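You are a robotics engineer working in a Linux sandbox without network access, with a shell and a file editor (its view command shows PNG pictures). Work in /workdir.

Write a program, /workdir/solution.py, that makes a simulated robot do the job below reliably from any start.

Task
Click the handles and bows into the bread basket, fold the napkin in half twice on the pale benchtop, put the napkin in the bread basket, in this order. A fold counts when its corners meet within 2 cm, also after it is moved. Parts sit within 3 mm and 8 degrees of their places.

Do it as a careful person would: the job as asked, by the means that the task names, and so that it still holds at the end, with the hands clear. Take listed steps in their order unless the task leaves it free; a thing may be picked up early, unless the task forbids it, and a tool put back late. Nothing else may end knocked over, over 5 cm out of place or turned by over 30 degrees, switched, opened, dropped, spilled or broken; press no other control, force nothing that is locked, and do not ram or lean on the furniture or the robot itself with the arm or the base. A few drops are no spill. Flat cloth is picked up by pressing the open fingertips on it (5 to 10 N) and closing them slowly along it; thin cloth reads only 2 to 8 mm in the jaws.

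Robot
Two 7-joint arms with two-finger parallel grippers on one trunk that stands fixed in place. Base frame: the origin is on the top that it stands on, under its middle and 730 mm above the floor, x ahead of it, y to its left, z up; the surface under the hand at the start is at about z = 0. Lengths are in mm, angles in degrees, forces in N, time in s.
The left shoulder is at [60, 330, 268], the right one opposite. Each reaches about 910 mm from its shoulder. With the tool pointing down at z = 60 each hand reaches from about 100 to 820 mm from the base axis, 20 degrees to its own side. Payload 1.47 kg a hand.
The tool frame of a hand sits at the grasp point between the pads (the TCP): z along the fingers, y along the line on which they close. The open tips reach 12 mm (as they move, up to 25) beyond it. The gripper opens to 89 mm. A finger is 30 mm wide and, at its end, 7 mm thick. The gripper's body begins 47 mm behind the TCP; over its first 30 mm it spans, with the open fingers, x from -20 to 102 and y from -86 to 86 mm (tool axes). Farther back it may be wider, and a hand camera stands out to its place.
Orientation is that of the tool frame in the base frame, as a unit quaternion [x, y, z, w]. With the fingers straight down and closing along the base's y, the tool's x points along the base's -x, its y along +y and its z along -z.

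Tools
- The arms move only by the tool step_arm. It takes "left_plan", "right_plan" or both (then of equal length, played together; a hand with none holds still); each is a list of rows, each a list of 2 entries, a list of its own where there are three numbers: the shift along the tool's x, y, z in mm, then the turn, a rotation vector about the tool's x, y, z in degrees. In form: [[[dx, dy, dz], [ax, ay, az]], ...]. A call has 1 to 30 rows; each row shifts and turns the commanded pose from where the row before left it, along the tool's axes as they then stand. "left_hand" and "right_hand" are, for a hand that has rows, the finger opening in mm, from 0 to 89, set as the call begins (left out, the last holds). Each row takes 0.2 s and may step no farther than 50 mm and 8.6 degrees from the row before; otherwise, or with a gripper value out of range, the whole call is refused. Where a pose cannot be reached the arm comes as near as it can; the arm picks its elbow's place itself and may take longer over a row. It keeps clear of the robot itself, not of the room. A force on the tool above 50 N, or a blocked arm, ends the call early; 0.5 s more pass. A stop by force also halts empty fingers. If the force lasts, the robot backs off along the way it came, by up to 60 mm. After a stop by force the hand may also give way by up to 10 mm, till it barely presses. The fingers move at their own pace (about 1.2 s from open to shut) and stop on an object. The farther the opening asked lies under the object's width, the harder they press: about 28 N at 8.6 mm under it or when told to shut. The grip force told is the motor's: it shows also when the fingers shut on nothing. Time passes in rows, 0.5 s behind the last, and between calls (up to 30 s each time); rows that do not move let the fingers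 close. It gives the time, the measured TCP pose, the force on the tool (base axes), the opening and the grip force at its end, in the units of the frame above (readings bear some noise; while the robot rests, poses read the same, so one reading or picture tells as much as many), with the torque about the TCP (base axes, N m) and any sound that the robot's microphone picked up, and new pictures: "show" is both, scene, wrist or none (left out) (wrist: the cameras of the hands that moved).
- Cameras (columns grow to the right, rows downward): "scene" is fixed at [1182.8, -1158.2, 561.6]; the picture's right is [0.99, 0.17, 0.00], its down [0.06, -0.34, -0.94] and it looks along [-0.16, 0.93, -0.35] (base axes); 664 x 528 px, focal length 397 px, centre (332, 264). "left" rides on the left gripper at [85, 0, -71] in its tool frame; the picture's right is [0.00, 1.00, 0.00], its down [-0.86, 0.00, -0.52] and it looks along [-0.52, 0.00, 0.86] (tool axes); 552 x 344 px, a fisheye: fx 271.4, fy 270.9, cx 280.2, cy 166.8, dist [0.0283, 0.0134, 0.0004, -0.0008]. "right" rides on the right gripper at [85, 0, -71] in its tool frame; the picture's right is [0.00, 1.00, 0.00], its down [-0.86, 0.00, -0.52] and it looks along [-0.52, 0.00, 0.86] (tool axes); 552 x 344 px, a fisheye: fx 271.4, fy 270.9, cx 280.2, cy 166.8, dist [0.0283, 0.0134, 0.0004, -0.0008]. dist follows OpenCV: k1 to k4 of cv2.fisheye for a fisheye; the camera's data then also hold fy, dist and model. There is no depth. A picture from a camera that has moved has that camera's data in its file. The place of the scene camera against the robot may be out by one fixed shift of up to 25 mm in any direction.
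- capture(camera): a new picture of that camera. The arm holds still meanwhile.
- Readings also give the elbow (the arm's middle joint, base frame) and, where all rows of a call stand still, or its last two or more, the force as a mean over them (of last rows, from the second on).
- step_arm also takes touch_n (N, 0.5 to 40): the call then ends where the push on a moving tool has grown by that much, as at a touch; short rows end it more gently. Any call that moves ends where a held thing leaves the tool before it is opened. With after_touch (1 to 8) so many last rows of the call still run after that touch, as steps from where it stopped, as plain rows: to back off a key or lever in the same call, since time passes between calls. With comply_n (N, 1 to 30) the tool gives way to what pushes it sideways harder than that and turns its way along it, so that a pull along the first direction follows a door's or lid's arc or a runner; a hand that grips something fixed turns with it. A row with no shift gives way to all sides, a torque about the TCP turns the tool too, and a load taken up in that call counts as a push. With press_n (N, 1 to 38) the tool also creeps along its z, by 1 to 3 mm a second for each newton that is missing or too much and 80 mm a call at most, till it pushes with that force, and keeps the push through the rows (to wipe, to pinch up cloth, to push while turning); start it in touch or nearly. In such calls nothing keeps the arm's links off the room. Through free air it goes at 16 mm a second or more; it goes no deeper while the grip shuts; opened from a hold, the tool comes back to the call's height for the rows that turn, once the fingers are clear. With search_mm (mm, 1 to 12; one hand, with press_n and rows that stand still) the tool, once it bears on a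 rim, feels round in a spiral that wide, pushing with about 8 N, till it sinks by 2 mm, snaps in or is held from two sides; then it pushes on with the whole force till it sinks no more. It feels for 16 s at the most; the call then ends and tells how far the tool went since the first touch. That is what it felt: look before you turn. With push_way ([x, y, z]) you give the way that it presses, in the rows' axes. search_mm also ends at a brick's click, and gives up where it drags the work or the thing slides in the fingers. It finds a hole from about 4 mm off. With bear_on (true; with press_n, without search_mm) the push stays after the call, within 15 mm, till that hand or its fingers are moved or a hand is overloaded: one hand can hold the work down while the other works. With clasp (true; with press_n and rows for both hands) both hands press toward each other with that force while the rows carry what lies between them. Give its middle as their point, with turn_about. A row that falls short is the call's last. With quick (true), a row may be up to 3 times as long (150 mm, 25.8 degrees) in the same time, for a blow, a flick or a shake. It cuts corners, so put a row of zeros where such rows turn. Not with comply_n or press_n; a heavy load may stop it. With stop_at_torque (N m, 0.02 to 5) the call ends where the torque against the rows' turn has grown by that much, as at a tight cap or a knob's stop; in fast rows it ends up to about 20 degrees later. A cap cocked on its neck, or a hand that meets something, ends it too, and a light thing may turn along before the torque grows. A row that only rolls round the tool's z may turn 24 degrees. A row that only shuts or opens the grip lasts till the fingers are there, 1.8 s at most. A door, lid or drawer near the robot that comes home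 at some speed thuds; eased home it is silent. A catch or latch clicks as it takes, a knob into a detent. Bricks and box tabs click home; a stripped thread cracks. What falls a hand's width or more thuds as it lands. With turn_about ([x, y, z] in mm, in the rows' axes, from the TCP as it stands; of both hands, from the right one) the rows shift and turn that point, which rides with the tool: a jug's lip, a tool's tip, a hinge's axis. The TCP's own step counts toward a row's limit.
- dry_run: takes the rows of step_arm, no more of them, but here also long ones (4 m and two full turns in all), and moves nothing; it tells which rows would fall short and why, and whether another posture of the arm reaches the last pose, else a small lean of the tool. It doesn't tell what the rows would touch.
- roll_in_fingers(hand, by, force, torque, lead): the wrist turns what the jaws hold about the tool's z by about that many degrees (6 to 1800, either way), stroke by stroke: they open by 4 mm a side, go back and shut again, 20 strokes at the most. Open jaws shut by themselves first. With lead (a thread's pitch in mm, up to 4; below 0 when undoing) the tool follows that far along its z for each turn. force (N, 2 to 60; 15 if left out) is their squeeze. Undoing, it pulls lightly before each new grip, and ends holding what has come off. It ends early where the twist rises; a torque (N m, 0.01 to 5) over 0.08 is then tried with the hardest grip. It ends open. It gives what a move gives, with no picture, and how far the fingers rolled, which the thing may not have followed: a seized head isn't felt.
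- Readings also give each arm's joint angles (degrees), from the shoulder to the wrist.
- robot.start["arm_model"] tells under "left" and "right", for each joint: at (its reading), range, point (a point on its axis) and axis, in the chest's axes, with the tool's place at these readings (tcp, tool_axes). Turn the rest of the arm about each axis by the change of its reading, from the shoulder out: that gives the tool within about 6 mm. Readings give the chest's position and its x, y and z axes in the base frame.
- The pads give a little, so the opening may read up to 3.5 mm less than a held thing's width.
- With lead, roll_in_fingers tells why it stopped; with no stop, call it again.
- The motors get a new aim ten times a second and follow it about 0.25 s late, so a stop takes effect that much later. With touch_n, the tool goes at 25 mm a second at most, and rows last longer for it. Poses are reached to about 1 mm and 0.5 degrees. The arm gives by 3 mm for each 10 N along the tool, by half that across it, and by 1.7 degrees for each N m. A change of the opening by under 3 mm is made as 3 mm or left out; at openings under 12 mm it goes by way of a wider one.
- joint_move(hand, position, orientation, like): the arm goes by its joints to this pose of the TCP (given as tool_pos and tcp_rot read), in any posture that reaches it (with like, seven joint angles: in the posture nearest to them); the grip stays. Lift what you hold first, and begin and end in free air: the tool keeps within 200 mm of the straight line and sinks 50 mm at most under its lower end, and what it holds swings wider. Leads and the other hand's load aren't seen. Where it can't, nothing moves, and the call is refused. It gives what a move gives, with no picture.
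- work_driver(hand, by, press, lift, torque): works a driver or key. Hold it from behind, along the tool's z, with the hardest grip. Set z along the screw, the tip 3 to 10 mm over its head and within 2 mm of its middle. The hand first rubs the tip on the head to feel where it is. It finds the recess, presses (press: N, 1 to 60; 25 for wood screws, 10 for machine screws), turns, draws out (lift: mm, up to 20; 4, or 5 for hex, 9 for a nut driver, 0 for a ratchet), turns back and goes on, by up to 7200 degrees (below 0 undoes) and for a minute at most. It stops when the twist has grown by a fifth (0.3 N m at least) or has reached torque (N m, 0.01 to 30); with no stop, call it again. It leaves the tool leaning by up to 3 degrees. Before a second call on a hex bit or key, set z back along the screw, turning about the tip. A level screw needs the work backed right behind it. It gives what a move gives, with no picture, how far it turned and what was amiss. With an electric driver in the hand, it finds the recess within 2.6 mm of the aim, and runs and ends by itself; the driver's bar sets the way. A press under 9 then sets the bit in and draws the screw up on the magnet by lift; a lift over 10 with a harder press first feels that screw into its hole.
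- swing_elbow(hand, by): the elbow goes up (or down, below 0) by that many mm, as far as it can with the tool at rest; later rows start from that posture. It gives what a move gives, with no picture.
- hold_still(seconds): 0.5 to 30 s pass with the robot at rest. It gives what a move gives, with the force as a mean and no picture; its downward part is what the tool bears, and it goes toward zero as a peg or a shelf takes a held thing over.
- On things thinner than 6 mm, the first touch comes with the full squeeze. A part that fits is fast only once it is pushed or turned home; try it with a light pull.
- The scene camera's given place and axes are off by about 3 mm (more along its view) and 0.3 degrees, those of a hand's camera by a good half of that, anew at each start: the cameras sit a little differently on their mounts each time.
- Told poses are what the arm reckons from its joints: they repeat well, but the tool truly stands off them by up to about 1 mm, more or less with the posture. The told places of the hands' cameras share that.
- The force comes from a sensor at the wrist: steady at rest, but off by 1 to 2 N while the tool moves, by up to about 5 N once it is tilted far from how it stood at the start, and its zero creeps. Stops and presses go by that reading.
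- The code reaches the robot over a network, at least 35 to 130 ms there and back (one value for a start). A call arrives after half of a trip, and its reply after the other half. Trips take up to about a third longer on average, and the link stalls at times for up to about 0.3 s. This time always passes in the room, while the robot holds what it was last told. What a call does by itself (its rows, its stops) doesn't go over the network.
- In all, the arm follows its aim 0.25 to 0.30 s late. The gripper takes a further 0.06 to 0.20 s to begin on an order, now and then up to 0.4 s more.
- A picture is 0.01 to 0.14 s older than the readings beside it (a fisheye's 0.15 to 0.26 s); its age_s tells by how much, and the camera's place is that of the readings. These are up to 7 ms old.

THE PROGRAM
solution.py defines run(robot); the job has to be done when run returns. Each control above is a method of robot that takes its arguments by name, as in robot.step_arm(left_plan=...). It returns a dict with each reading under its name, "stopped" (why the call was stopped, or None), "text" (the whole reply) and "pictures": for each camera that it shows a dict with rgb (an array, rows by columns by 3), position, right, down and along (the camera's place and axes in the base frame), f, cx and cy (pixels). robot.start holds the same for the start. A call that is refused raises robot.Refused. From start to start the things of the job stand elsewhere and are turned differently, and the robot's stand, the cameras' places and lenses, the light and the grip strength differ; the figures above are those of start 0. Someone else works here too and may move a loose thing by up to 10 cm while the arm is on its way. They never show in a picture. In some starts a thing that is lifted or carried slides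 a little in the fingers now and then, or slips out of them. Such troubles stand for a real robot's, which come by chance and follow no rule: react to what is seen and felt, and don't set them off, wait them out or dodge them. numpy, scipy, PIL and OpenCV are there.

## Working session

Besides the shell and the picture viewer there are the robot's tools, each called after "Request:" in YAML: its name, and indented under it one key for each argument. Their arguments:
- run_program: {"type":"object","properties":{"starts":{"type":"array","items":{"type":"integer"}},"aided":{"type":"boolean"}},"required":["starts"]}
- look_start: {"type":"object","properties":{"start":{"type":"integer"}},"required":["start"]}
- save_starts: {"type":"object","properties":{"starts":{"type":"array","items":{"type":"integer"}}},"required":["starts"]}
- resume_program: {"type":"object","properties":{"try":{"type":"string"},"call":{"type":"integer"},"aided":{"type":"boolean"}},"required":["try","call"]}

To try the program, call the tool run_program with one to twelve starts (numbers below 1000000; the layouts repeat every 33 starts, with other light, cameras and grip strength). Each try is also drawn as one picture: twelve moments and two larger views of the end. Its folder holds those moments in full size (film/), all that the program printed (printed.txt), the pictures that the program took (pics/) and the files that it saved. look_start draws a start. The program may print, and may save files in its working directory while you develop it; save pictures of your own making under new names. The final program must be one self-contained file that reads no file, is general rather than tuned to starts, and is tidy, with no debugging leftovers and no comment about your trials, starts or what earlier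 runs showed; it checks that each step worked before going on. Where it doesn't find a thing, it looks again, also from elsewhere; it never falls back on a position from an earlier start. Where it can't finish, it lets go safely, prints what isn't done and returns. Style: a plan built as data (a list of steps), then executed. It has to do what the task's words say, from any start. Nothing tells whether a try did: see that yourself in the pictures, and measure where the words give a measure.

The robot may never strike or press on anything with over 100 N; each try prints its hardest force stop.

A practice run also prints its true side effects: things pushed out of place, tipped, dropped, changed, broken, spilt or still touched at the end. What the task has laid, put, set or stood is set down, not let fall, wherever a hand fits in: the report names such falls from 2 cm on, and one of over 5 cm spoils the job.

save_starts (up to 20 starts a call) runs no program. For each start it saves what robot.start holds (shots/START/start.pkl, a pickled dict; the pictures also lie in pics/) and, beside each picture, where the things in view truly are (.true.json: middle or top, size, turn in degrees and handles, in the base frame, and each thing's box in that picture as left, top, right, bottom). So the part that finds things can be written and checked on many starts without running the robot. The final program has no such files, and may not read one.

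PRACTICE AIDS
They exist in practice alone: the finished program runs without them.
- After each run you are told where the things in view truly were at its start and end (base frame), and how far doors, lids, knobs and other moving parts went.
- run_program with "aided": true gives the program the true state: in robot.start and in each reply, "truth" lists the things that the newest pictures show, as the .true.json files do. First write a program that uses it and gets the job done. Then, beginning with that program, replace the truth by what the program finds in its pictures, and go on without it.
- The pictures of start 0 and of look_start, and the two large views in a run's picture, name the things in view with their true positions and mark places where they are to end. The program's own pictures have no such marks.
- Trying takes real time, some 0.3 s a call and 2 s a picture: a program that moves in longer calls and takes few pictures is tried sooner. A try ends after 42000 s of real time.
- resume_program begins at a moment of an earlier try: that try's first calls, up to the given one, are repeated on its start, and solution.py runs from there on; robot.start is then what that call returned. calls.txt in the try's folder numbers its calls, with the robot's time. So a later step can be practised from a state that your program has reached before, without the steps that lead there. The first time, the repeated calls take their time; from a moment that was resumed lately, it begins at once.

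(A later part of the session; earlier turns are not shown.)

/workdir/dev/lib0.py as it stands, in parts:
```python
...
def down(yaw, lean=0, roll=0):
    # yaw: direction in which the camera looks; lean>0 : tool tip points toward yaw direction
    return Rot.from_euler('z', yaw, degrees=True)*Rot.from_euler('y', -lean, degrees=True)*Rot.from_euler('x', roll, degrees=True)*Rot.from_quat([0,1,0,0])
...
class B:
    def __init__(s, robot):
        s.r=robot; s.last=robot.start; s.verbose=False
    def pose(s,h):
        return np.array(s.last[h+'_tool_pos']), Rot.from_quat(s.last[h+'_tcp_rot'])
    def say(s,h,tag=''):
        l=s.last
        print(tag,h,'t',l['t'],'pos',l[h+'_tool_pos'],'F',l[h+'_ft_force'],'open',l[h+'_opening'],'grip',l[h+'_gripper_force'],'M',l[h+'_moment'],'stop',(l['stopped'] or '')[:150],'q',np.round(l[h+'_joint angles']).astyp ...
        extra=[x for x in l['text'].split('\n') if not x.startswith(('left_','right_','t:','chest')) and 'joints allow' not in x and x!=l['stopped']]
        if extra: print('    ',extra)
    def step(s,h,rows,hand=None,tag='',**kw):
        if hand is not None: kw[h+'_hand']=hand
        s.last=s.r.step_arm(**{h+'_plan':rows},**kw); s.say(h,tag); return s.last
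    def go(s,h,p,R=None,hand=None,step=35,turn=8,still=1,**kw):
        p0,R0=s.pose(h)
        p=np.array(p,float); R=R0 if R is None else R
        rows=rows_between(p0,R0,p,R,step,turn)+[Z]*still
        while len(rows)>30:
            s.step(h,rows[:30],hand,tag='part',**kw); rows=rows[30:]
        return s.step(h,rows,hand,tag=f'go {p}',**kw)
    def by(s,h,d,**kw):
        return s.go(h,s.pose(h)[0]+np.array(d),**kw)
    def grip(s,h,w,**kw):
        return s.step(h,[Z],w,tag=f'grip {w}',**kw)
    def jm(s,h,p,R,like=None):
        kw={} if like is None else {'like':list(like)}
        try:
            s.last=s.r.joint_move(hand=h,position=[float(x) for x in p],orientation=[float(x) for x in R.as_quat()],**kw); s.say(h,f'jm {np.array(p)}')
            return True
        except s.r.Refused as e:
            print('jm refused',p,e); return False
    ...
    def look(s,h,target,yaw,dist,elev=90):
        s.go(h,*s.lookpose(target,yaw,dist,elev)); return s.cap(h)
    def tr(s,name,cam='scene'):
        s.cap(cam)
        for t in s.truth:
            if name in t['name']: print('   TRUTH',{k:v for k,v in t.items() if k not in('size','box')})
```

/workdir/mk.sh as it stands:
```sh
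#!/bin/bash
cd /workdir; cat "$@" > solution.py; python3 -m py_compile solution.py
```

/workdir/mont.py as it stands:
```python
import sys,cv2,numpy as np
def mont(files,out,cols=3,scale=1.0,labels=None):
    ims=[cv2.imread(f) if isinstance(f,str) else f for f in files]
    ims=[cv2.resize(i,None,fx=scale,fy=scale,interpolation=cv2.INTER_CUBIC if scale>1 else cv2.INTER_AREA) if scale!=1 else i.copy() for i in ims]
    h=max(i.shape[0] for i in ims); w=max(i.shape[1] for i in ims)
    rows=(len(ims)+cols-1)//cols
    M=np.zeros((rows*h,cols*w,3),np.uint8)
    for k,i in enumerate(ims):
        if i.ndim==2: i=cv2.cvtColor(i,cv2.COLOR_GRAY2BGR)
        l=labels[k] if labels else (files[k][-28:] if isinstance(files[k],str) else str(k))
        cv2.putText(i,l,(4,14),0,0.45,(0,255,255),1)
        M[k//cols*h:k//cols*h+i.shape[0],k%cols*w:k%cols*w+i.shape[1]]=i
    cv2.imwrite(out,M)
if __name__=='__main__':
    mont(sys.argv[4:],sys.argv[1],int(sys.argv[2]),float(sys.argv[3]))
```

```bash
cd /workdir; d=$(ls -d runs/* | tail -1); cat $d/printed.txt | cut -c1-330; python3 mont.py v/a.png 3 1.1 $(ls $d/pics/*_right.png | tail -n +2 | awk 'NR!=4&&NR!=6&&NR!=8&&NR!=10&&NR!=14')
```

```text
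go [400. 400. 300.] left t 3.2 pos [399.2, 400.0, 299.6] F [-0.1, 0.0, 0.1] open 88.8 grip 0.1 M [-0.01, -0.01, 0.0] stop  q [30, -32, -33, 129, -17, 79, -175]
go [ 697. -359.  140.] right t 6.2 pos [697.0, -358.7, 139.7] F [-0.1, -0.2, 0.2] open 35.9 grip 0.1 M [0.02, -0.01, -0.01] stop  q [-33, 47, 46, 77, -34, 70, 158]
go [ 697. -359.   80.] right t 7.9 pos [696.8, -358.8, 80.4] F [0.1, 0.0, 0.0] open 35.9 grip 0.1 M [-0.01, 0.02, 0.0] stop  q [-33, 51, 44, 80, -37, 64, 160]
grip 0 right t 9.5 pos [696.8, -358.8, 80.4] F [0.1, 0.0, 0.0] open 8.8 grip 27.5 M [0.0, 0.01, 0.0] stop  q [-33, 51, 44, 80, -37, 64, 160]
go [ 697. -359.  100.] right t 11.8 pos [696.9, -358.9, 100.3] F [0.1, 0.1, -0.3] open 8.8 grip 27.6 M [-0.01, 0.02, 0.0] stop  q [-33, 49, 44, 79, -36, 66, 160]
go [ 697. -359.  200.] right t 13.2 pos [696.6, -359.0, 200.4] F [-0.1, -0.1, -0.1] open 8.8 grip 27.7 M [0.02, -0.01, 0.0] stop  q [-32, 44, 48, 71, -32, 78, 157]
   TRUTH {'name': 'rope handle', 'centre': [727.0, -399.0, 44.0], 'yaw': 127.0, 'tilt': 0, 'foot_top_z': [11.0, 76.0]}
   TRUTH {'name': 'rope handle', 'centre': [697.0, -359.0, 164.0], 'yaw': 127.0, 'tilt': 0, 'foot_top_z': [131.0, 196.0]}
   TRUTH {'name': 'handle board', 'centre': [661.0, -311.0, 11.0], 'yaw': 127.0, 'tilt': 0, 'foot_top_z': [0.0, 22.0]}
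go [270.1  19.9 200. ] right t 17.5 pos [268.7, 17.6, 200.3] F [0.0, -0.2, -0.1] open 8.8 grip 27.9 M [0.03, 0.01, 0.0] stop  q [-20, -36, 69, 131, 36, 68, 165]
go [270.1  19.9 122. ] right t 19.0 pos [270.0, 20.5, 121.9] F [-0.1, -0.1, -0.3] open 8.8 grip 27.3 M [0.02, -0.01, 0.0] stop  q [-29, -32, 85, 136, 40, 54, 164]
   TRUTH {'name': 'rope handle', 'centre': [727.0, -399.0, 44.0], 'yaw': 127.0, 'tilt': 0, 'foot_top_z': [11.0, 76.0]}
   TRUTH {'name': 'rope handle', 'centre': [271.0, 21.0, 85.0], 'yaw': 135.0, 'tilt': 1, 'foot_top_z': [52.0, 118.0]}
go [270.1  19.9  95. ] right t 21.6 pos [270.5, 20.8, 115.5] F [-0.1, -0.2, 0.7] open 8.8 grip 27.3 M [0.02, 0.03, -0.01] stop stopped in row 10 (right hand): the force on the tool changed by as much as was asked; the commanded pose now lies on the row's line, as far along as  q [-30, -32, 86, 136, 41, 53, 163]
 right t 28.1 pos [269.5, 17.9, 105.3] F [-1.0, -0.3, 2.9] open 10.7 grip 27.9 M [-0.02, 0.02, -0.02] stop stopped in row 2 (right hand): it sank and bears again, or is held from two sides; the commanded pose is now the measured one q [-32, -32, 89, 137, 42, 52, 162]
     ['the right tool went since the first touch: [-1.6, -3.0, -9.9]']
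   TRUTH {'name': 'rope handle', 'centre': [727.0, -399.0, 44.0], 'yaw': 127.0, 'tilt': 0, 'foot_top_z': [11.0, 76.0]}
   TRUTH {'name': 'rope handle', 'centre': [270.0, 18.0, 69.0], 'yaw': 135.0, 'tilt': 1, 'foot_top_z': [36.0, 102.0]}
go [269.5  17.9 111.3] right t 30.3 pos [270.1, 18.3, 111.0] F [0.2, -0.1, 0.0] open 10.7 grip 28.0 M [0.0, -0.02, -0.02] stop  q [-31, -32, 87, 137, 41, 53, 163]
grip 36 right t 31.7 pos [270.1, 18.3, 111.0] F [0.0, -0.1, 0.0] open 35.7 grip 0.1 M [0.0, 0.0, -0.01] stop  q [-31, -32, 87, 137, 41, 53, 163]
go [270.1  18.3 191. ] right t 33.1 pos [269.4, 17.6, 190.9] F [-0.1, 0.0, -0.2] open 35.7 grip 0.0 M [0.0, -0.01, -0.01] stop  q [-21, -35, 71, 131, 36, 67, 165]
   TRUTH {'name': 'rope handle', 'centre': [727.0, -399.0, 44.0], 'yaw': 127.0, 'tilt': 0, 'foot_top_z': [11.0, 76.0]}
   TRUTH {'name': 'rope handle', 'centre': [270.0, 18.0, 69.0], 'yaw': 135.0, 'tilt': 0, 'foot_top_z': [36.0, 102.0]}
go [ 540. -291.  150.] right t 36.4 pos [540.5, -290.5, 148.9] F [-0.2, 0.0, -0.1] open 35.7 grip 0.0 M [0.0, -0.02, 0.0] stop  q [-56, 17, 63, 120, -18, 53, 163]
go [ 540. -291.   50.] right t 37.9 pos [539.9, -291.5, 50.1] F [0.1, -0.1, 0.2] open 61.5 grip 0.1 M [0.02, 0.01, -0.01] stop  q [-38, 25, 44, 125, -28, 40, 170]
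go [ 540. -291.   25.] right t 39.9 pos [539.9, -290.6, 24.4] F [0.0, 0.1, -0.2] open 61.5 grip 0.0 M [-0.01, 0.01, 0.0] stop  q [-30, 27, 35, 125, -27, 36, 169]
grip 30 right t 42.0 pos [540.3, -290.5, 25.4] F [-0.5, 0.0, 2.6] open 38.4 grip 22.3 M [0.01, 0.03, -0.01] stop  q [-30, 27, 35, 125, -27, 36, 169]
go [ 540.3 -290.5  125.4] right t 43.5 pos [540.4, -290.7, 124.9] F [0.1, 0.2, -0.3] open 38.4 grip 21.8 M [-0.03, 0.01, 0.0] stop  q [-35, 13, 41, 123, -12, 48, 159]
   TRUTH {'name': 'twine bow', 'centre': [600.0, -175.0, 10.0], 'yaw': -1.0, 'tilt': 52, 'foot_top_z': [-13.0, 33.0]}
   TRUTH {'name': 'twine bow', 'centre': [541.0, -291.0, 113.0], 'yaw': -55.0, 'tilt': 180, 'foot_top_z': [99.0, 126.0]}
   TRUTH {'name': 'twine bow', 'centre': [633.0, -356.0, 19.0], 'yaw': -54.0, 'tilt': 90, 'foot_top_z': [8.0, 29.0]}
```

View /workdir/v/a.png

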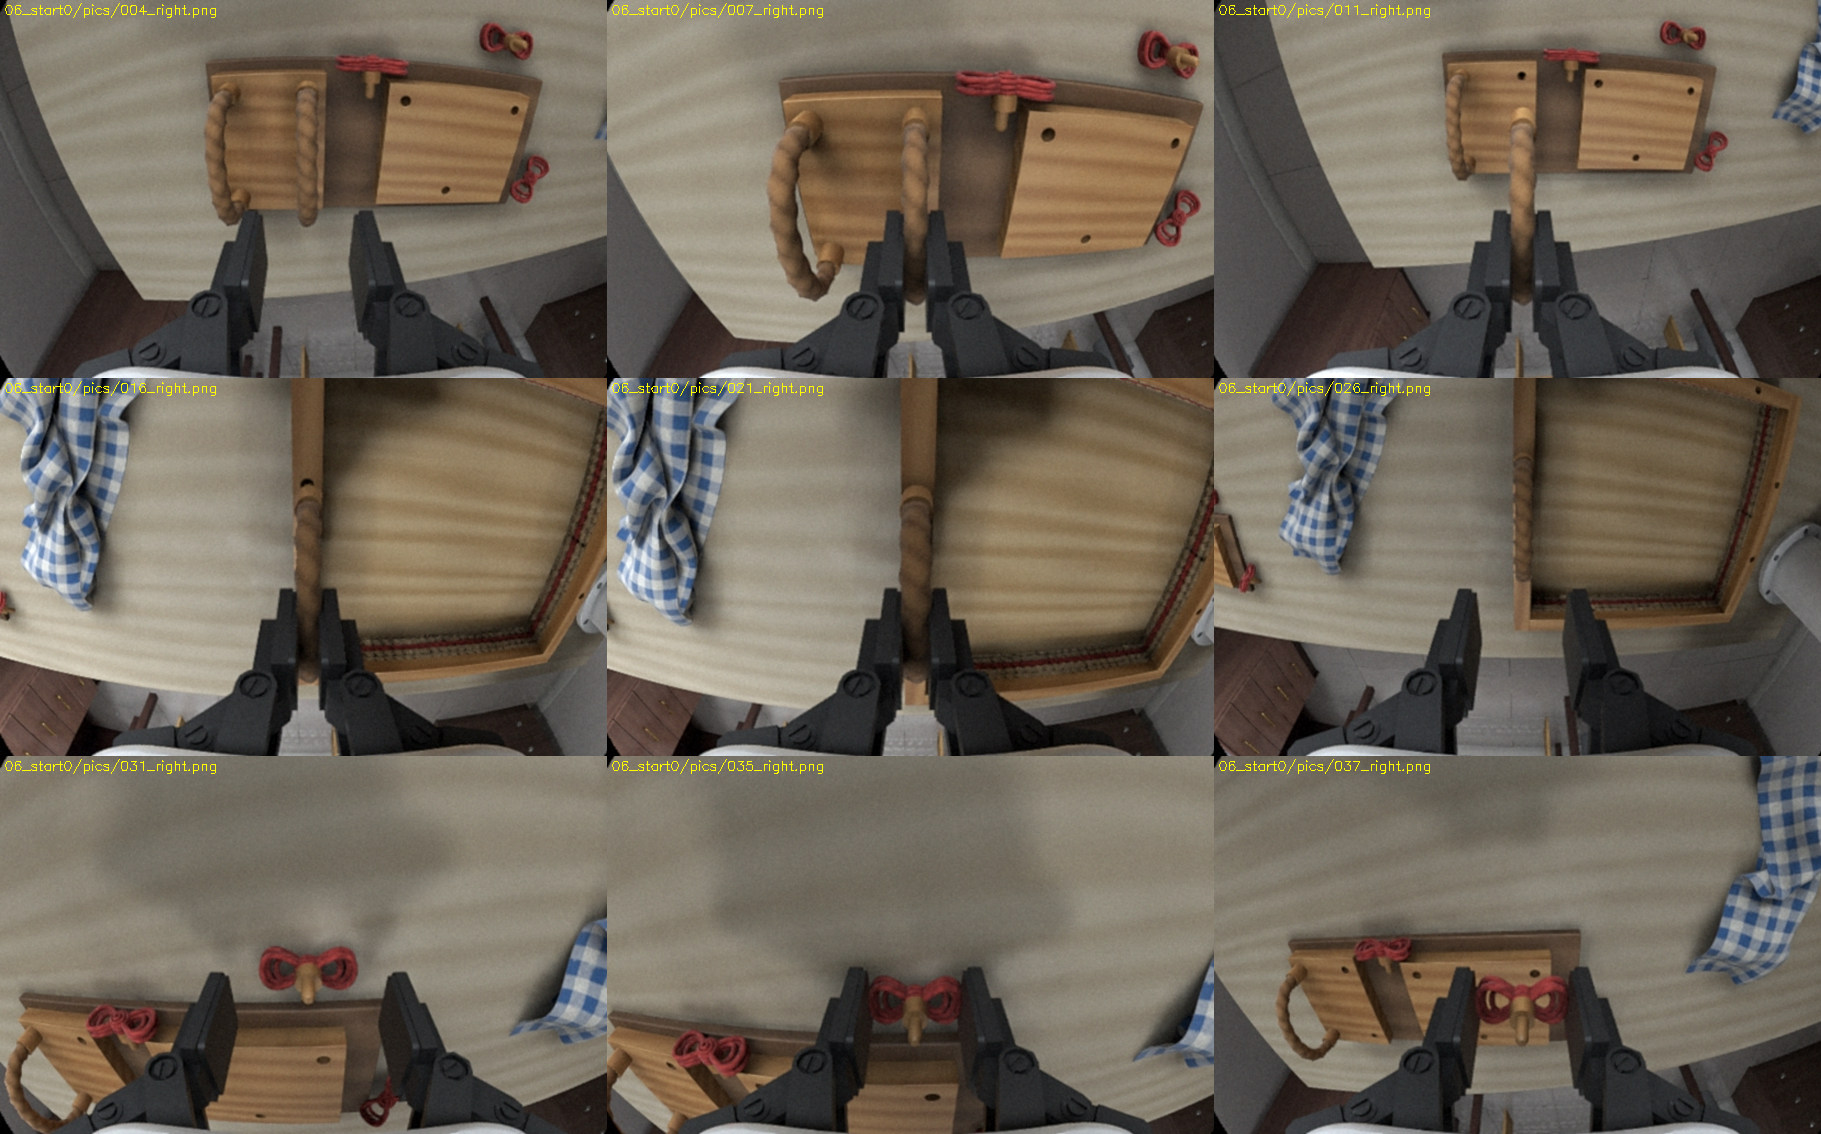

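```bash
cd /workdir; cat runs/006_start0/calls.txt | head -22 | tr '\n' ';'; cat > dev/e3.py <<'E'
def run(robot):
    b=B(robot); h='right'
    b.say(h)
    for n in [10,20,30,38]:
        b.step(h,[Z]*8,press_n=n,bear_on=True); 
        b.tr('handle',h)
    b.by(h,[0,0,14],step=1,touch_n=4)
    b.tr('handle',h)
E
./mk.sh dev/lib0.py dev/e3.py; cat > last.sh <<'E'
#!/bin/bash
cd /workdir; d=$(ls -d runs/* | tail -1); echo $d; cat $d/printed.txt | cut -c1-${1:-300}
E
chmod +x last.sh
```

```text
1 3.2 s step_arm;2 6.2 s step_arm;3 6.3 s capture;4 7.9 s step_arm;5 9.5 s step_arm;6 9.6 s capture;7 11.8 s step_arm;8 13.2 s step_arm;9 13.2 s capture;10 13.3 s capture;11 17.5 s step_arm;12 19.0 s step_arm;13 19.0 s capture;14 19.1 s capture;15 21.6 s step_arm;16 28.1 s step_arm;17 28.2 s capture;18 28.2 s capture;19 30.3 s step_arm;20 31.7 s step_arm;21 33.1 s step_arm;22 33.2 s capture;
```

Request:
resume_program:
  try: "runs/006_start0"
  call: 16
  aided: true

```text
start 0: the program ran to its end; ended at 38 s after 10 calls; force stops 0; side effects: bb handle1 is still touched; picture: runs/007_start0/film.png
truly, at the start (base frame, mm): rope handle middle [727.0, -399.0, 44.0], turned 127.0 degrees; rope handle middle [697.0, -359.0, 44.0], turned 127.0 degrees; twine bow middle [600.0, -175.0, 10.0], turned -1.0 degrees; twine bow middle [540.0, -291.0, 14.0], turned -55.0 degrees; twine bow middle [633.0, -356.0, 19.0], turned -54.0 degrees; napkin middle [361.0, -149.0, 13.0], its own corners [[512.0, -134.0, 2.0], [431.0, -145.0, 1.0], [192.0, -148.0, 1.0], [344.0, -217.0, 1.0]], 29% lying open; pale benchtop top [276.0, -247.0, 0.0], turned 135.0 degrees; bread basket top [187.0, 103.0, 5.0], turned 135.0 degrees; handle board middle [661.0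, -311.0, 11.0], turned 127.0 degrees; wound flower pot middle [283.0, -657.0, 38.0], turned 135.0 degrees; bread basket middle [187.0, 103.0, 23.0], turned 135.0 degrees
truly, at the end (base frame, mm): rope handle middle [727.0, -399.0, 44.0], turned 127.0 degrees; rope handle middle [270.0, 19.0, 69.0], turned 135.0 degrees; twine bow middle [600.0, -175.0, 10.0], turned -1.0 degrees; twine bow middle [540.0, -291.0, 14.0], turned -55.0 degrees; twine bow middle [633.0, -356.0, 19.0], turned -54.0 degrees; napkin middle [361.0, -149.0, 13.0], its own corners [[512.0, -134.0, 2.0], [431.0, -145.0, 1.0], [192.0, -148.0, 1.0], [344.0, -217.0, 1.0]], 29% lying open; pale benchtop top [276.0, -247.0, 0.0], turned 135.0 degrees; bread basket top [187.0, 102.0, 5.0], turned 135.0 degrees; bread basket middle [187.0, 102.0, 23.0], turned 135.0 degrees
 right t 28.1 pos [269.2, 18.0, 105.2] F [-1.0, -0.3, 2.9] open 10.7 grip 27.6 M [-0.02, 0.02, -0.02] stop stopped in row 2 (right hand): it sank and bears again, or is held from two sides; the commanded pose is now the measured one q [-32, -32, 89, 137, 42, 52, 162]
     ['the right tool went since the first touch: [-1.6, -3.0, -9.9]']
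 right t 30.4 pos [269.5, 18.4, 105.1] F [-2.5, -2.4, 9.3] open 10.7 grip 27.4 M [-0.12, 0.06, -0.03] stop  q [-32, -32, 89, 137, 42, 53, 163]
   TRUTH {'name': 'rope handle', 'centre': [727.0, -399.0, 44.0], 'yaw': 127.0, 'tilt': 0, 'foot_top_z': [11.0, 76.0]}
   TRUTH {'name': 'rope handle', 'centre': [270.0, 19.0, 69.0], 'yaw': 135.0, 'tilt': 1, 'foot_top_z': [36.0, 102.0]}
 right t 32.6 pos [269.8, 18.6, 104.9] F [-5.5, -5.1, 20.0] open 10.7 grip 27.6 M [-0.25, 0.23, -0.02] stop  q [-33, -32, 89, 137, 41, 53, 163]
   TRUTH {'name': 'rope handle', 'centre': [727.0, -399.0, 44.0], 'yaw': 127.0, 'tilt': 0, 'foot_top_z': [11.0, 76.0]}
   TRUTH {'name': 'rope handle', 'centre': [270.0, 19.0, 69.0], 'yaw': 135.0, 'tilt': 1, 'foot_top_z': [35.0, 102.0]}
 right t 34.9 pos [269.9, 18.7, 104.8] F [-9.4, -9.1, 29.4] open 10.7 grip 27.7 M [-0.25, 0.22, -0.03] stop  q [-33, -32, 89, 137, 41, 53, 163]
   TRUTH {'name': 'rope handle', 'centre': [727.0, -399.0, 44.0], 'yaw': 127.0, 'tilt': 0, 'foot_top_z': [11.0, 76.0]}
   TRUTH {'name': 'rope handle', 'centre': [270.0, 19.0, 69.0], 'yaw': 135.0, 'tilt': 1, 'foot_top_z': [35.0, 102.0]}
 right t 37.2 pos [269.8, 18.8, 104.6] F [-13.9, -12.0, 40.3] open 10.7 grip 27.9 M [-0.21, 0.2, -0.04] stop  q [-32, -32, 89, 137, 42, 52, 162]
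   TRUTH {'name': 'rope handle', 'centre': [727.0, -399.0, 44.0], 'yaw': 127.0, 'tilt': 0, 'foot_top_z': [11.0, 76.0]}
   TRUTH {'name': 'rope handle', 'centre': [270.0, 19.0, 69.0], 'yaw': 135.0, 'tilt': 1, 'foot_top_z': [35.0, 102.0]}
go [269.8  18.8 118.6] right t 38.2 pos [269.6, 18.6, 105.0] F [-0.7, -0.7, 3.1] open 10.7 grip 28.0 M [0.0, 0.01, -0.01] stop stopped in row 2 (right hand): the force on the tool changed by as much as was asked; the commanded pose now lies on the row's line, as far along as t q [-32, -32, 89, 137, 42, 53, 162]
   TRUTH {'name': 'rope handle', 'centre': [727.0, -399.0, 44.0], 'yaw': 127.0, 'tilt': 0, 'foot_top_z': [11.0, 76.0]}
   TRUTH {'name': 'rope handle', 'centre': [270.0, 19.0, 69.0], 'yaw': 135.0, 'tilt': 1, 'foot_top_z': [35.0, 103.0]}
```

```bash
cd /workdir; cat > dev/e3.py <<'E'
def run(robot):
    b=B(robot); h='right'
    b.step(h,[Z]*8,press_n=38); print(b.last['text'])
    for i in range(4):
        b.by(h,[0,0,1.5],step=1); 
    b.tr('handle',h)
    b.grip(h,36); b.by(h,[0,0,60]); b.tr('handle',h)
    b.go(h,[270,19,135],down(135),hand=0,still=4)
    b.go(h,[270,19,115],step=1,touch_n=4)
    b.step(h,[Z]*8,press_n=38); print(b.last['text']); b.tr('handle',h)
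    b.by(h,[0,0,40]); b.look(h,[270,19,60],135,200,40)
    b.tr('handle',h)
E
./mk.sh dev/lib0.py dev/e3.py
```

```text
(no output)
```

Request:
resume_program:
  try: "runs/006_start0"
  call: 16
  aided: true

```text
start 0: the program ran to its end; ended at 50 s after 17 calls; force stops 1, the hardest at 56 N; side effects: none; picture: runs/008_start0/film.png
truly, at the start (base frame, mm): rope handle middle [727.0, -399.0, 44.0], turned 127.0 degrees; rope handle middle [697.0, -359.0, 44.0], turned 127.0 degrees; twine bow middle [600.0, -175.0, 10.0], turned -1.0 degrees; twine bow middle [540.0, -291.0, 14.0], turned -55.0 degrees; twine bow middle [633.0, -356.0, 19.0], turned -54.0 degrees; napkin middle [361.0, -149.0, 13.0], its own corners [[512.0, -134.0, 2.0], [431.0, -145.0, 1.0], [192.0, -148.0, 1.0], [344.0, -217.0, 1.0]], 29% lying open; pale benchtop top [276.0, -247.0, 0.0], turned 135.0 degrees; bread basket top [187.0, 103.0, 5.0], turned 135.0 degrees; handle board middle [661.0, -311.0, 11.0], turned 127.0 degrees; wound flower pot middle [283.0, -657.0, 38.0], turned 135.0 degrees; bread basket middle [187.0, 103.0, 23.0], turned 135.0 degrees
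truly, at the end (base frame, mm): rope handle middle [727.0, -399.0, 44.0], turned 127.0 degrees; rope handle middle [269.0, 18.0, 69.0], turned 135.0 degrees; twine bow middle [600.0, -175.0, 10.0], turned -1.0 degrees; twine bow middle [540.0, -291.0, 14.0], turned -55.0 degrees; twine bow middle [633.0, -356.0, 19.0], turned -54.0 degrees; napkin middle [361.0, -149.0, 13.0], its own corners [[512.0, -134.0, 2.0], [431.0, -145.0, 1.0], [192.0, -148.0, 1.0], [344.0, -217.0, 1.0]], 29% lying open; pale benchtop top [276.0, -247.0, 0.0], turned 135.0 degrees; bread basket top [187.0, 102.0, 5.0], turned 135.0 degrees; bread basket middle [187.0, 102.0, 23.0], turned 135.0 degrees
3, 0.0, 0.5] open 0.0 grip 22.5 M [-0.01, -0.02, 0.0] stop stopped in row 13 (right hand): the force on the tool changed by as much as was asked; the commanded pose now lies on the row's line, as far along as  q [-17, -10, 76, 138, 13, 46, 94]
 right t 47.1 pos [271.5, 23.3, 124.9] F [0.2, 0.5, 2.5] open 0.0 grip 22.8 M [0.01, -0.01, -0.01] stop stopped in row 4 (right hand): the force on the tool passed its limit at 56 N (the readings are from after the stop); the commanded pose is now the me q [-19, -8, 78, 137, 11, 46, 96]
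     ['stops so far: 1, the hardest at 56 N']
t: 47.1
left_tool_pos: [399.2, 399.9, 299.8]
left_tcp_rot: [0.0, 1.0, 0.0, 0.0]
left_ft_force: [0.1, 0.1, 0.2]
left_mean force: [-0.02, -0.05, 0.46]
left_moment: [-0.02, 0.0, -0.01]
left_opening: 88.8
left_gripper_force: 0.1
left_joint angles: [29.7, -31.8, -32.5, 129.2, -16.7, 78.8, -175.3]
left_elbow: [-27.0, 412.3, 540.0]
right_tool_pos: [271.5, 23.3, 124.9]
right_tcp_rot: [0.925, -0.381, -0.001, 0.006]
right_ft_force: [0.2, 0.5, 2.5]
right_mean force: [-5.75, -6.99, 19.82]
right_moment: [0.01, -0.01, -0.01]
right_opening: 0.0
right_gripper_force: 22.8
right_joint angles: [-19.1, -8.2, 77.8, 137.0, 11.1, 46.0, 95.5]
right_elbow: [48.0, -271.1, 560.0]
right joints allow a turn about the tool's z of: [110.0, -270.0]
chest position: [0.1, 0.1, 267.8]
chest axes: [[1.0, 0.0001, 0.0], [-0.0001, 1.0, 0.0], [0.0, 0.0, 1.0]]
stops so far: 1, the hardest at 56 N
stopped in row 4 (right hand): the force on the tool passed its limit at 56 N (the readings are from after the stop); the commanded pose is now the measured one
   TRUTH {'name': 'rope handle', 'centre': [727.0, -399.0, 44.0], 'yaw': 127.0, 'tilt': 0, 'foot_top_z': [11.0, 76.0]}
   TRUTH {'name': 'rope handle', 'centre': [270.0, 18.0, 69.0], 'yaw': 135.0, 'tilt': 2, 'foot_top_z': [36.0, 102.0]}
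go [271.5  23.3 164.9] right t 48.4 pos [270.5, 22.4, 163.4] F [-0.2, 0.1, -0.3] open 0.0 grip 23.0 M [-0.01, -0.02, 0.0] stop  q [-11, -16, 68, 134, 18, 54, 90]
     ['stops so far: 1, the hardest at 56 N']
go [305.2 -16.2 148.9] right t 49.8 pos [305.5, -15.7, 149.6] F [-0.5, 0.2, -0.3] open 0.0 grip 22.9 M [-0.03, -0.05, -0.02] stop  q [-9, -10, 51, 138, 34, 54, 65]
     ['stops so far: 1, the hardest at 56 N']
   TRUTH {'name': 'rope handle', 'centre': [727.0, -399.0, 44.0], 'yaw': 127.0, 'tilt': 0, 'foot_top_z': [11.0, 76.0]}
   TRUTH {'name': 'rope handle', 'centre': [269.0, 18.0, 69.0], 'yaw': 135.0, 'tilt': 0, 'foot_top_z': [36.0, 102.0]}
```

```bash
cd /workdir; ./last.sh | grep -v "^left_\|^chest\|727.0"; d=$(ls -d runs/* | tail -1); python3 mont.py v/a.png 1 2 $(ls $d/pics/*_right.png | tail -1)
```

```text
runs/008_start0
 right t 30.4 pos [269.7, 18.7, 104.6] F [-12.7, -11.1, 37.3] open 10.7 grip 28.1 M [-0.18, 0.21, -0.04] stop  q [-32, -32, 89, 137, 42, 52, 162]
t: 30.4
right_tool_pos: [269.7, 18.7, 104.6]
right_tcp_rot: [-0.387, 0.922, 0.0, -0.006]
right_ft_force: [-12.7, -11.1, 37.3]
right_mean force: [-11.26, -10.47, 33.57]
right_moment: [-0.18, 0.21, -0.04]
right_opening: 10.7
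right_gripper_force: 28.1
right_joint angles: [-32.5, -31.5, 89.3, 136.8, 41.6, 52.5, 162.5]
right_elbow: [-40.0, -204.0, 518.1]
right joints allow a turn about the tool's z of: [20.0, -360.0]
go [269.7  18.7 106.1] right t 31.6 pos [269.7, 18.7, 104.6] F [-11.7, -9.8, 34.3] open 10.7 grip 27.8 M [-0.18, 0.23, -0.03] stop  q [-32, -32, 89, 137, 42, 52, 162]
go [269.7  18.7 106.1] right t 32.8 pos [269.7, 18.7, 104.7] F [-9.5, -7.6, 28.7] open 10.7 grip 27.7 M [-0.17, 0.22, -0.03] stop  q [-32, -32, 89, 137, 42, 53, 162]
go [269.7  18.7 106.2] right t 34.0 pos [269.8, 18.7, 104.7] F [-8.4, -6.5, 25.8] open 10.7 grip 27.9 M [-0.17, 0.22, -0.02] stop  q [-32, -32, 89, 137, 42, 53, 162]
go [269.8  18.7 106.2] right t 35.3 pos [269.8, 18.8, 104.7] F [-6.2, -4.3, 20.1] open 10.7 grip 27.8 M [-0.14, 0.22, -0.03] stop  q [-32, -32, 89, 137, 42, 53, 162]
   TRUTH {'name': 'rope handle', 'centre': [270.0, 19.0, 69.0], 'yaw': 135.0, 'tilt': 1, 'foot_top_z': [35.0, 103.0]}
grip 36 right t 37.6 pos [269.5, 18.5, 105.0] F [-0.1, -0.2, 0.0] open 35.7 grip 0.0 M [0.02, -0.01, -0.01] stop  q [-32, -32, 89, 137, 42, 53, 162]
go [269.5  18.5 165. ] right t 38.8 pos [269.0, 17.4, 157.7] F [0.0, -0.1, -0.3] open 35.7 grip 0.0 M [0.01, 0.0, -0.01] stop  q [-24, -34, 77, 134, 38, 61, 164]
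   TRUTH {'name': 'rope handle', 'centre': [270.0, 18.0, 69.0], 'yaw': 135.0, 'tilt': 0, 'foot_top_z': [36.0, 102.0]}
go [270.  19. 135.] right t 42.7 pos [270.7, 19.8, 135.0] F [-0.2, -0.2, -0.1] open 0.0 grip 22.6 M [0.03, -0.02, 0.0] stop  q [-14, -12, 72, 137, 16, 48, 92]
go [270.  19. 115.] right t 45.9 pos [270.8, 20.0, 124.8] F [-0.3, 0.0, 0.5] open 0.0 grip 22.5 M [-0.01, -0.02, 0.0] stop stopped in row 13 (right hand): the force on the tool changed by as much as was asked; the commanded pose now lies on the row's line, as far along as  q [-17, -10, 76, 138, 13, 
 right t 47.1 pos [271.5, 23.3, 124.9] F [0.2, 0.5, 2.5] open 0.0 grip 22.8 M [0.01, -0.01, -0.01] stop stopped in row 4 (right hand): the force on the tool passed its limit at 56 N (the readings are from after the stop); the commanded pose is now the me q [-19, -8, 78, 137, 11, 46, 96]
     ['stops so far: 1, the hardest at 56 N']
t: 47.1
right_tool_pos: [271.5, 23.3, 124.9]
right_tcp_rot: [0.925, -0.381, -0.001, 0.006]
right_ft_force: [0.2, 0.5, 2.5]
right_mean force: [-5.75, -6.99, 19.82]
right_moment: [0.01, -0.01, -0.01]
right_opening: 0.0
right_gripper_force: 22.8
right_joint angles: [-19.1, -8.2, 77.8, 137.0, 11.1, 46.0, 95.5]
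right_elbow: [48.0, -271.1, 560.0]
right joints allow a turn about the tool's z of: [110.0, -270.0]
stops so far: 1, the hardest at 56 N
stopped in row 4 (right hand): the force on the tool passed its limit at 56 N (the readings are from after the stop); the commanded pose is now the measured one
   TRUTH {'name': 'rope handle', 'centre': [270.0, 18.0, 69.0], 'yaw': 135.0, 'tilt': 2, 'foot_top_z': [36.0, 102.0]}
go [271.5  23.3 164.9] right t 48.4 pos [270.5, 22.4, 163.4] F [-0.2, 0.1, -0.3] open 0.0 grip 23.0 M [-0.01, -0.02, 0.0] stop  q [-11, -16, 68, 134, 18, 54, 90]
     ['stops so far: 1, the hardest at 56 N']
go [305.2 -16.2 148.9] right t 49.8 pos [305.5, -15.7, 149.6] F [-0.5, 0.2, -0.3] open 0.0 grip 22.9 M [-0.03, -0.05, -0.02] stop  q [-9, -10, 51, 138, 34, 54, 65]
     ['stops so far: 1, the hardest at 56 N']
   TRUTH {'name': 'rope handle', 'centre': [269.0, 18.0, 69.0], 'yaw': 135.0, 'tilt': 0, 'foot_top_z': [36.0, 102.0]}
```

View /workdir/v/a.png

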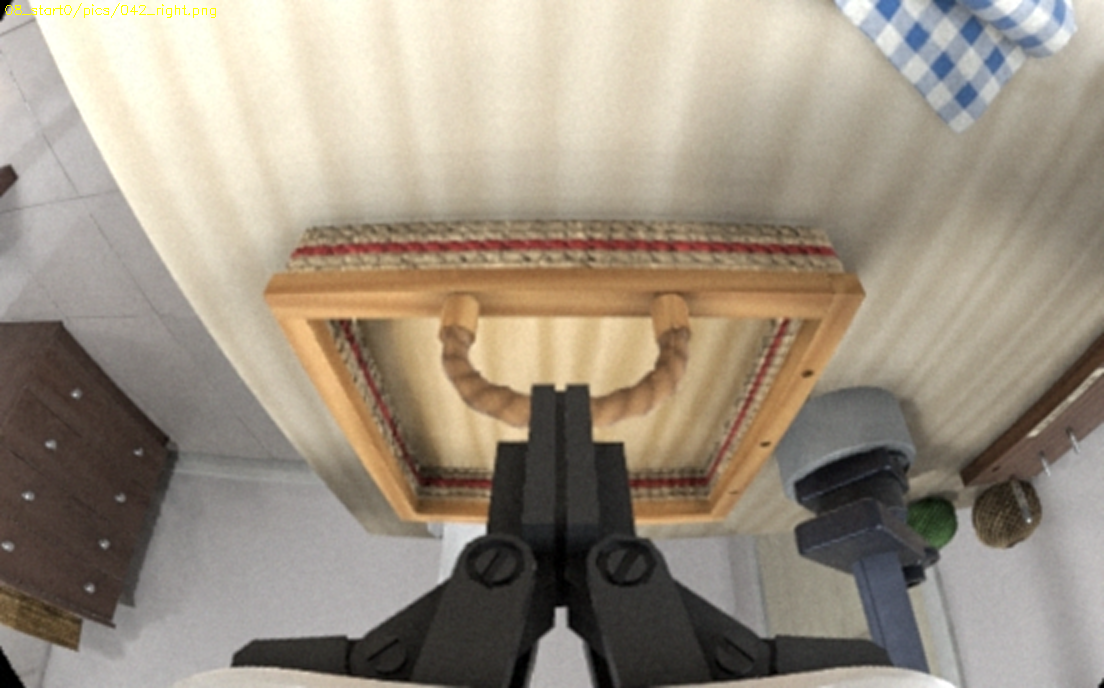

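```bash
cd /workdir; cat > dev/e3.py <<'E'
def run(robot):
    b=B(robot); h='right'
    for n in [10,20,30,38]:
        b.step(h,[Z]*10,press_n=n)
        for i in range(12):
            b.step(h,[[[0,0,-2],[0,0,0]],Z])
            if b.last['right_ft_force'][2]<-3 or b.last['right_tool_pos'][2]>108: break
        b.tr('handle',h)
        if b.last['right_ft_force'][2]<-3: break
E
./mk.sh dev/lib0.py dev/e3.py
```

```text
(no output)
```

Request:
resume_program:
  try: "runs/006_start0"
  call: 16
  aided: true

```text
start 0: the program ran to its end; ended at 65 s after 34 calls; force stops 0; side effects: bb handle1 is still touched; picture: runs/009_start0/film.png
truly, at the start (base frame, mm): rope handle middle [727.0, -399.0, 44.0], turned 127.0 degrees; rope handle middle [697.0, -359.0, 44.0], turned 127.0 degrees; twine bow middle [600.0, -175.0, 10.0], turned -1.0 degrees; twine bow middle [540.0, -291.0, 14.0], turned -55.0 degrees; twine bow middle [633.0, -356.0, 19.0], turned -54.0 degrees; napkin middle [361.0, -149.0, 13.0], its own corners [[512.0, -134.0, 2.0], [431.0, -145.0, 1.0], [192.0, -148.0, 1.0], [344.0, -217.0, 1.0]], 29% lying open; pale benchtop top [276.0, -247.0, 0.0], turned 135.0 degrees; bread basket top [187.0, 103.0, 5.0], turned 135.0 degrees; handle board middle [661.0, -311.0, 11.0], turned 127.0 degrees; wound flower pot middle [283.0, -657.0, 38.0], turned 135.0 degrees; bread basket middle [187.0, 103.0, 23.0], turned 135.0 degrees
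truly, at the end (base frame, mm): rope handle middle [727.0, -399.0, 44.0], turned 127.0 degrees; rope handle middle [270.0, 18.0, 73.0], turned 135.0 degrees; twine bow middle [600.0, -175.0, 10.0], turned -1.0 degrees; twine bow middle [540.0, -291.0, 14.0], turned -55.0 degrees; twine bow middle [633.0, -356.0, 19.0], turned -54.0 degrees; napkin middle [361.0, -149.0, 13.0], its own corners [[512.0, -134.0, 2.0], [431.0, -145.0, 1.0], [192.0, -148.0, 1.0], [344.0, -217.0, 1.0]], 29% lying open; pale benchtop top [276.0, -247.0, 0.0], turned 135.0 degrees; bread basket top [187.0, 102.0, 5.0], turned 135.0 degrees; bread basket middle [187.0, 102.0, 23.0], turned 135.0 degrees
1] stop  q [-32, -32, 89, 137, 42, 53, 162]
 right t 50.4 pos [270.1, 18.8, 104.9] F [-0.9, 0.3, 3.2] open 10.7 grip 28.1 M [0.01, 0.01, 0.0] stop  q [-32, -32, 89, 137, 42, 53, 162]
 right t 51.4 pos [269.8, 18.5, 105.9] F [-0.1, 0.0, -0.3] open 10.7 grip 28.1 M [0.0, 0.01, -0.01] stop  q [-32, -32, 89, 137, 42, 53, 162]
 right t 52.4 pos [269.6, 18.4, 107.7] F [-0.1, -0.1, -0.3] open 10.7 grip 28.1 M [0.02, 0.0, 0.0] stop  q [-32, -32, 88, 137, 42, 53, 163]
 right t 53.5 pos [269.8, 18.5, 109.7] F [-0.2, 0.0, 0.0] open 10.7 grip 27.9 M [0.0, -0.03, 0.0] stop  q [-31, -32, 88, 137, 41, 54, 163]
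   TRUTH {'name': 'rope handle', 'centre': [727.0, -399.0, 44.0], 'yaw': 127.0, 'tilt': 0, 'foot_top_z': [11.0, 76.0]}
   TRUTH {'name': 'rope handle', 'centre': [270.0, 19.0, 74.0], 'yaw': 135.0, 'tilt': 1, 'foot_top_z': [40.0, 107.0]}
 right t 56.1 pos [270.0, 19.0, 104.6] F [-11.9, -11.7, 38.4] open 10.7 grip 28.0 M [-0.17, 0.12, 0.01] stop  q [-33, -32, 89, 137, 42, 53, 162]
 right t 57.2 pos [270.0, 19.1, 104.6] F [-9.6, -9.4, 32.6] open 10.7 grip 28.0 M [-0.16, 0.14, 0.0] stop  q [-33, -32, 89, 137, 42, 53, 162]
 right t 58.2 pos [270.0, 19.1, 104.6] F [-7.5, -7.4, 27.0] open 10.7 grip 28.0 M [-0.14, 0.15, 0.0] stop  q [-33, -32, 89, 137, 42, 53, 162]
 right t 59.2 pos [270.0, 19.1, 104.6] F [-5.3, -5.0, 21.4] open 10.7 grip 28.3 M [-0.15, 0.16, 0.0] stop  q [-33, -32, 89, 137, 42, 53, 162]
 right t 60.3 pos [270.1, 19.1, 104.7] F [-3.2, -3.1, 15.7] open 10.7 grip 27.5 M [-0.1, 0.16, 0.0] stop  q [-33, -32, 89, 137, 42, 53, 162]
 right t 61.3 pos [269.9, 19.0, 104.7] F [-1.8, -1.7, 10.0] open 10.7 grip 28.2 M [-0.02, 0.03, 0.0] stop  q [-32, -32, 89, 137, 42, 53, 162]
 right t 62.3 pos [270.1, 18.9, 104.8] F [-1.6, -0.6, 5.6] open 10.7 grip 27.7 M [0.02, 0.06, 0.0] stop  q [-33, -32, 89, 137, 42, 53, 162]
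 right t 63.3 pos [269.5, 18.4, 105.1] F [-0.1, 0.1, 0.6] open 10.7 grip 28.0 M [0.03, -0.02, -0.01] stop  q [-32, -32, 89, 137, 42, 53, 162]
 right t 64.3 pos [269.3, 18.4, 107.4] F [-0.3, 0.0, -0.3] open 10.7 grip 27.4 M [0.01, -0.01, -0.01] stop  q [-32, -32, 88, 137, 42, 53, 162]
 right t 65.4 pos [269.6, 18.6, 109.2] F [-0.1, 0.1, -0.3] open 10.7 grip 27.8 M [-0.03, -0.01, -0.01] stop  q [-32, -32, 88, 137, 42, 54, 163]
   TRUTH {'name': 'rope handle', 'centre': [727.0, -399.0, 44.0], 'yaw': 127.0, 'tilt': 0, 'foot_top_z': [11.0, 76.0]}
   TRUTH {'name': 'rope handle', 'centre': [270.0, 18.0, 73.0], 'yaw': 135.0, 'tilt': 1, 'foot_top_z': [39.0, 107.0]}
```

```bash
cd /workdir; ./last.sh | grep -v "^left_\|^chest\|727.0" | cut -c1-110
```

```text
runs/009_start0
 right t 30.8 pos [269.5, 18.4, 105.1] F [-2.5, -2.4, 9.5] open 10.7 grip 27.4 M [-0.13, 0.07, -0.03] stop  q 
 right t 31.8 pos [269.4, 18.4, 105.2] F [-0.9, -0.8, 3.9] open 10.7 grip 28.2 M [-0.03, -0.01, -0.01] stop  q
 right t 32.8 pos [269.5, 18.2, 105.8] F [-0.2, -0.1, -0.3] open 10.7 grip 27.5 M [0.01, -0.02, 0.0] stop  q [
 right t 33.8 pos [269.6, 18.2, 108.1] F [-0.2, -0.2, -0.3] open 10.7 grip 28.1 M [0.01, -0.02, -0.01] stop  q
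   TRUTH {'name': 'rope handle', 'centre': [270.0, 18.0, 72.0], 'yaw': 135.0, 'tilt': 1, 'foot_top_z': [38.0, 
 right t 36.5 pos [269.8, 18.7, 104.8] F [-4.6, -5.4, 18.6] open 10.7 grip 27.6 M [-0.3, 0.19, -0.04] stop  q 
 right t 37.5 pos [270.1, 18.7, 104.9] F [-4.0, -2.5, 13.1] open 10.7 grip 28.3 M [-0.12, 0.17, 0.01] stop  q 
 right t 38.5 pos [269.8, 18.8, 104.9] F [-1.5, -2.1, 8.4] open 10.7 grip 27.9 M [-0.13, 0.03, -0.03] stop  q 
 right t 39.6 pos [270.0, 18.6, 105.0] F [-1.9, -0.6, 5.7] open 10.7 grip 27.9 M [-0.04, 0.06, 0.0] stop  q [-
 right t 40.6 pos [269.8, 18.6, 105.1] F [-0.8, -0.1, 0.6] open 10.7 grip 27.7 M [0.0, 0.0, 0.0] stop  q [-32,
 right t 41.6 pos [269.9, 18.7, 107.9] F [-0.2, 0.1, -0.4] open 10.7 grip 27.8 M [-0.01, -0.02, -0.01] stop  q
 right t 42.6 pos [269.8, 18.4, 110.0] F [0.1, -0.1, -0.5] open 10.7 grip 27.9 M [0.01, 0.02, 0.0] stop  q [-3
   TRUTH {'name': 'rope handle', 'centre': [270.0, 18.0, 74.0], 'yaw': 135.0, 'tilt': 1, 'foot_top_z': [40.0, 
 right t 45.3 pos [270.2, 19.1, 104.6] F [-8.6, -8.1, 29.8] open 10.7 grip 27.7 M [-0.2, 0.16, 0.0] stop  q [-
 right t 46.3 pos [270.2, 19.2, 104.7] F [-6.3, -6.0, 24.3] open 10.7 grip 28.3 M [-0.18, 0.17, 0.01] stop  q 
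 right t 47.3 pos [270.2, 19.2, 104.7] F [-4.3, -3.7, 18.7] open 10.7 grip 28.1 M [-0.18, 0.16, 0.0] stop  q [
 right t 48.4 pos [270.1, 19.2, 104.8] F [-2.4, -2.4, 13.2] open 10.7 grip 28.0 M [-0.09, 0.13, 0.0] stop  q [
 right t 49.4 pos [270.0, 19.1, 104.8] F [-1.0, -0.8, 7.7] open 10.7 grip 28.5 M [-0.04, 0.03, -0.01] stop  q 
 right t 50.4 pos [270.1, 18.8, 104.9] F [-0.9, 0.3, 3.2] open 10.7 grip 28.1 M [0.01, 0.01, 0.0] stop  q [-32
 right t 51.4 pos [269.8, 18.5, 105.9] F [-0.1, 0.0, -0.3] open 10.7 grip 28.1 M [0.0, 0.01, -0.01] stop  q [-
 right t 52.4 pos [269.6, 18.4, 107.7] F [-0.1, -0.1, -0.3] open 10.7 grip 28.1 M [0.02, 0.0, 0.0] stop  q [-3
 right t 53.5 pos [269.8, 18.5, 109.7] F [-0.2, 0.0, 0.0] open 10.7 grip 27.9 M [0.0, -0.03, 0.0] stop  q [-31
   TRUTH {'name': 'rope handle', 'centre': [270.0, 19.0, 74.0], 'yaw': 135.0, 'tilt': 1, 'foot_top_z': [40.0, 
 right t 56.1 pos [270.0, 19.0, 104.6] F [-11.9, -11.7, 38.4] open 10.7 grip 28.0 M [-0.17, 0.12, 0.01] stop  
 right t 57.2 pos [270.0, 19.1, 104.6] F [-9.6, -9.4, 32.6] open 10.7 grip 28.0 M [-0.16, 0.14, 0.0] stop  q [
 right t 58.2 pos [270.0, 19.1, 104.6] F [-7.5, -7.4, 27.0] open 10.7 grip 28.0 M [-0.14, 0.15, 0.0] stop  q [
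 right t 59.2 pos [270.0, 19.1, 104.6] F [-5.3, -5.0, 21.4] open 10.7 grip 28.3 M [-0.15, 0.16, 0.0] stop  q [
 right t 60.3 pos [270.1, 19.1, 104.7] F [-3.2, -3.1, 15.7] open 10.7 grip 27.5 M [-0.1, 0.16, 0.0] stop  q [-
 right t 61.3 pos [269.9, 19.0, 104.7] F [-1.8, -1.7, 10.0] open 10.7 grip 28.2 M [-0.02, 0.03, 0.0] stop  q [
 right t 62.3 pos [270.1, 18.9, 104.8] F [-1.6, -0.6, 5.6] open 10.7 grip 27.7 M [0.02, 0.06, 0.0] stop  q [-3
 right t 63.3 pos [269.5, 18.4, 105.1] F [-0.1, 0.1, 0.6] open 10.7 grip 28.0 M [0.03, -0.02, -0.01] stop  q [
 right t 64.3 pos [269.3, 18.4, 107.4] F [-0.3, 0.0, -0.3] open 10.7 grip 27.4 M [0.01, -0.01, -0.01] stop  q 
 right t 65.4 pos [269.6, 18.6, 109.2] F [-0.1, 0.1, -0.3] open 10.7 grip 27.8 M [-0.03, -0.01, -0.01] stop  q
   TRUTH {'name': 'rope handle', 'centre': [270.0, 18.0, 73.0], 'yaw': 135.0, 'tilt': 1, 'foot_top_z': [39.0, 
```

```bash
cd /workdir; python3 - <<'E'
s=open('dev/lib0.py').read()
s=s.replace("s.verbose=False","s.verbose=True")
s=s.replace("        l=s.last\n        print(tag,h,","        l=s.last\n        if s.verbose: print(tag,h[0],")
s=s.replace("[:150],'q',np.round(l[h+'_joint angles']).astype(int).tolist())","[15:90])")
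s=s.replace("if name in t['name']:","if name in t['name'] and (near is None or np.hypot(*(np.array(t.get('centre',t.get('top')))[:2]-near[:2]))<60):").replace("def tr(s,name,cam='scene'):","def tr(s,name,cam='scene',near=None):")
s=s.replace("and 'joints allow' not in x","and 'joints allow' not in x and 'stops so far' not in x")
s+='''
    def pull(s,h):
        v=s.verbose; s.verbose=False
        z0=s.pose(h)[0][2]; fast=False
        for i in range(14):
            F=s.last[h+'_ft_force'][2]
            s.step(h,[[[0,0,-max(1.5,F*0.3)],[0,0,0]],Z])
            if s.last[h+'_ft_force'][2]<-2.5: fast=True; break
            if s.pose(h)[0][2]>z0+3: break
        s.verbose=v; s.say(h,f'PULL fast={fast}')
        return fast
'''
open('dev/lib0.py','w').write(s)
E
cat > dev/e3.py <<'E'
def run(robot):
    b=B(robot); h='right'
    def tests(p):
        b.step(h,[Z]*15,press_n=38,comply_n=2); b.tr('handle',h,p)
        if b.pull(h): return True
        b.step(h,[Z]*15,press_n=38); b.tr('handle',h,p)
        return b.pull(h)
    if tests([270,19]): return
    for p,yaw in [([270,19],-135),([104,185],-135),([104,185],45)]:
        b.by(h,[0,0,60]); b.verbose=False
        b.jm(h,p+[190],down(yaw)); b.go(h,p+[122],down(yaw)); b.go(h,p+[122],down(yaw)); b.verbose=True; b.tr('handle',h,p)
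        b.go(h,p+[95],step=1,touch_n=4)
        b.step(h,[Z,Z],press_n=30,search_mm=4)
        if tests(p): return
E
./mk.sh dev/lib0.py dev/e3.py
```

```text
(no output)
```

Request:
resume_program:
  try: "runs/006_start0"
  call: 16
  aided: true

```text
start 0: the program ran to its end; ended at 38 s after 8 calls; force stops 0; side effects: bb handle1 is still touched; picture: runs/010_start0/film.png
truly, at the start (base frame, mm): rope handle middle [727.0, -399.0, 44.0], turned 127.0 degrees; rope handle middle [697.0, -359.0, 44.0], turned 127.0 degrees; twine bow middle [600.0, -175.0, 10.0], turned -1.0 degrees; twine bow middle [540.0, -291.0, 14.0], turned -55.0 degrees; twine bow middle [633.0, -356.0, 19.0], turned -54.0 degrees; napkin middle [361.0, -149.0, 13.0], its own corners [[512.0, -134.0, 2.0], [431.0, -145.0, 1.0], [192.0, -148.0, 1.0], [344.0, -217.0, 1.0]], 29% lying open; pale benchtop top [276.0, -247.0, 0.0], turned 135.0 degrees; bread basket top [187.0, 103.0, 5.0], turned 135.0 degrees; handle board middle [661.0, -311.0, 11.0], turned 127.0 degrees; wound flower pot middle [283.0, -657.0, 38.0], turned 135.0 degrees; bread basket middle [187.0, 103.0, 23.0], turned 135.0 degrees
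truly, at the end (base frame, mm): rope handle middle [727.0, -399.0, 44.0], turned 127.0 degrees; rope handle middle [264.0, 12.0, 70.0], turned 135.0 degrees; twine bow middle [600.0, -175.0, 10.0], turned -1.0 degrees; twine bow middle [540.0, -291.0, 14.0], turned -55.0 degrees; twine bow middle [633.0, -356.0, 19.0], turned -54.0 degrees; napkin middle [361.0, -149.0, 13.0], its own corners [[512.0, -134.0, 2.0], [431.0, -145.0, 1.0], [192.0, -148.0, 1.0], [344.0, -217.0, 1.0]], 29% lying open; pale benchtop top [276.0, -247.0, 0.0], turned 135.0 degrees; bread basket top [181.0, 95.0, 7.0], turned 135.0 degrees; bread basket middle [181.0, 95.0, 25.0], turned 135.0 degrees
 r t 31.8 pos [268.4, 18.1, 103.5] F [-0.7, 0.9, 36.8] open 10.7 grip 28.1 M [-0.05, 0.06, 0.02] stop 
     ['heard: snap']
   TRUTH {'name': 'rope handle', 'centre': [270.0, 19.0, 68.0], 'yaw': 135.0, 'tilt': 0, 'foot_top_z': [35.0, 100.0]}
PULL fast=True r t 38.0 pos [262.9, 11.8, 106.0] F [0.3, 0.3, -2.9] open 10.7 grip 28.7 M [0.02, -0.22, -0.1] stop
```

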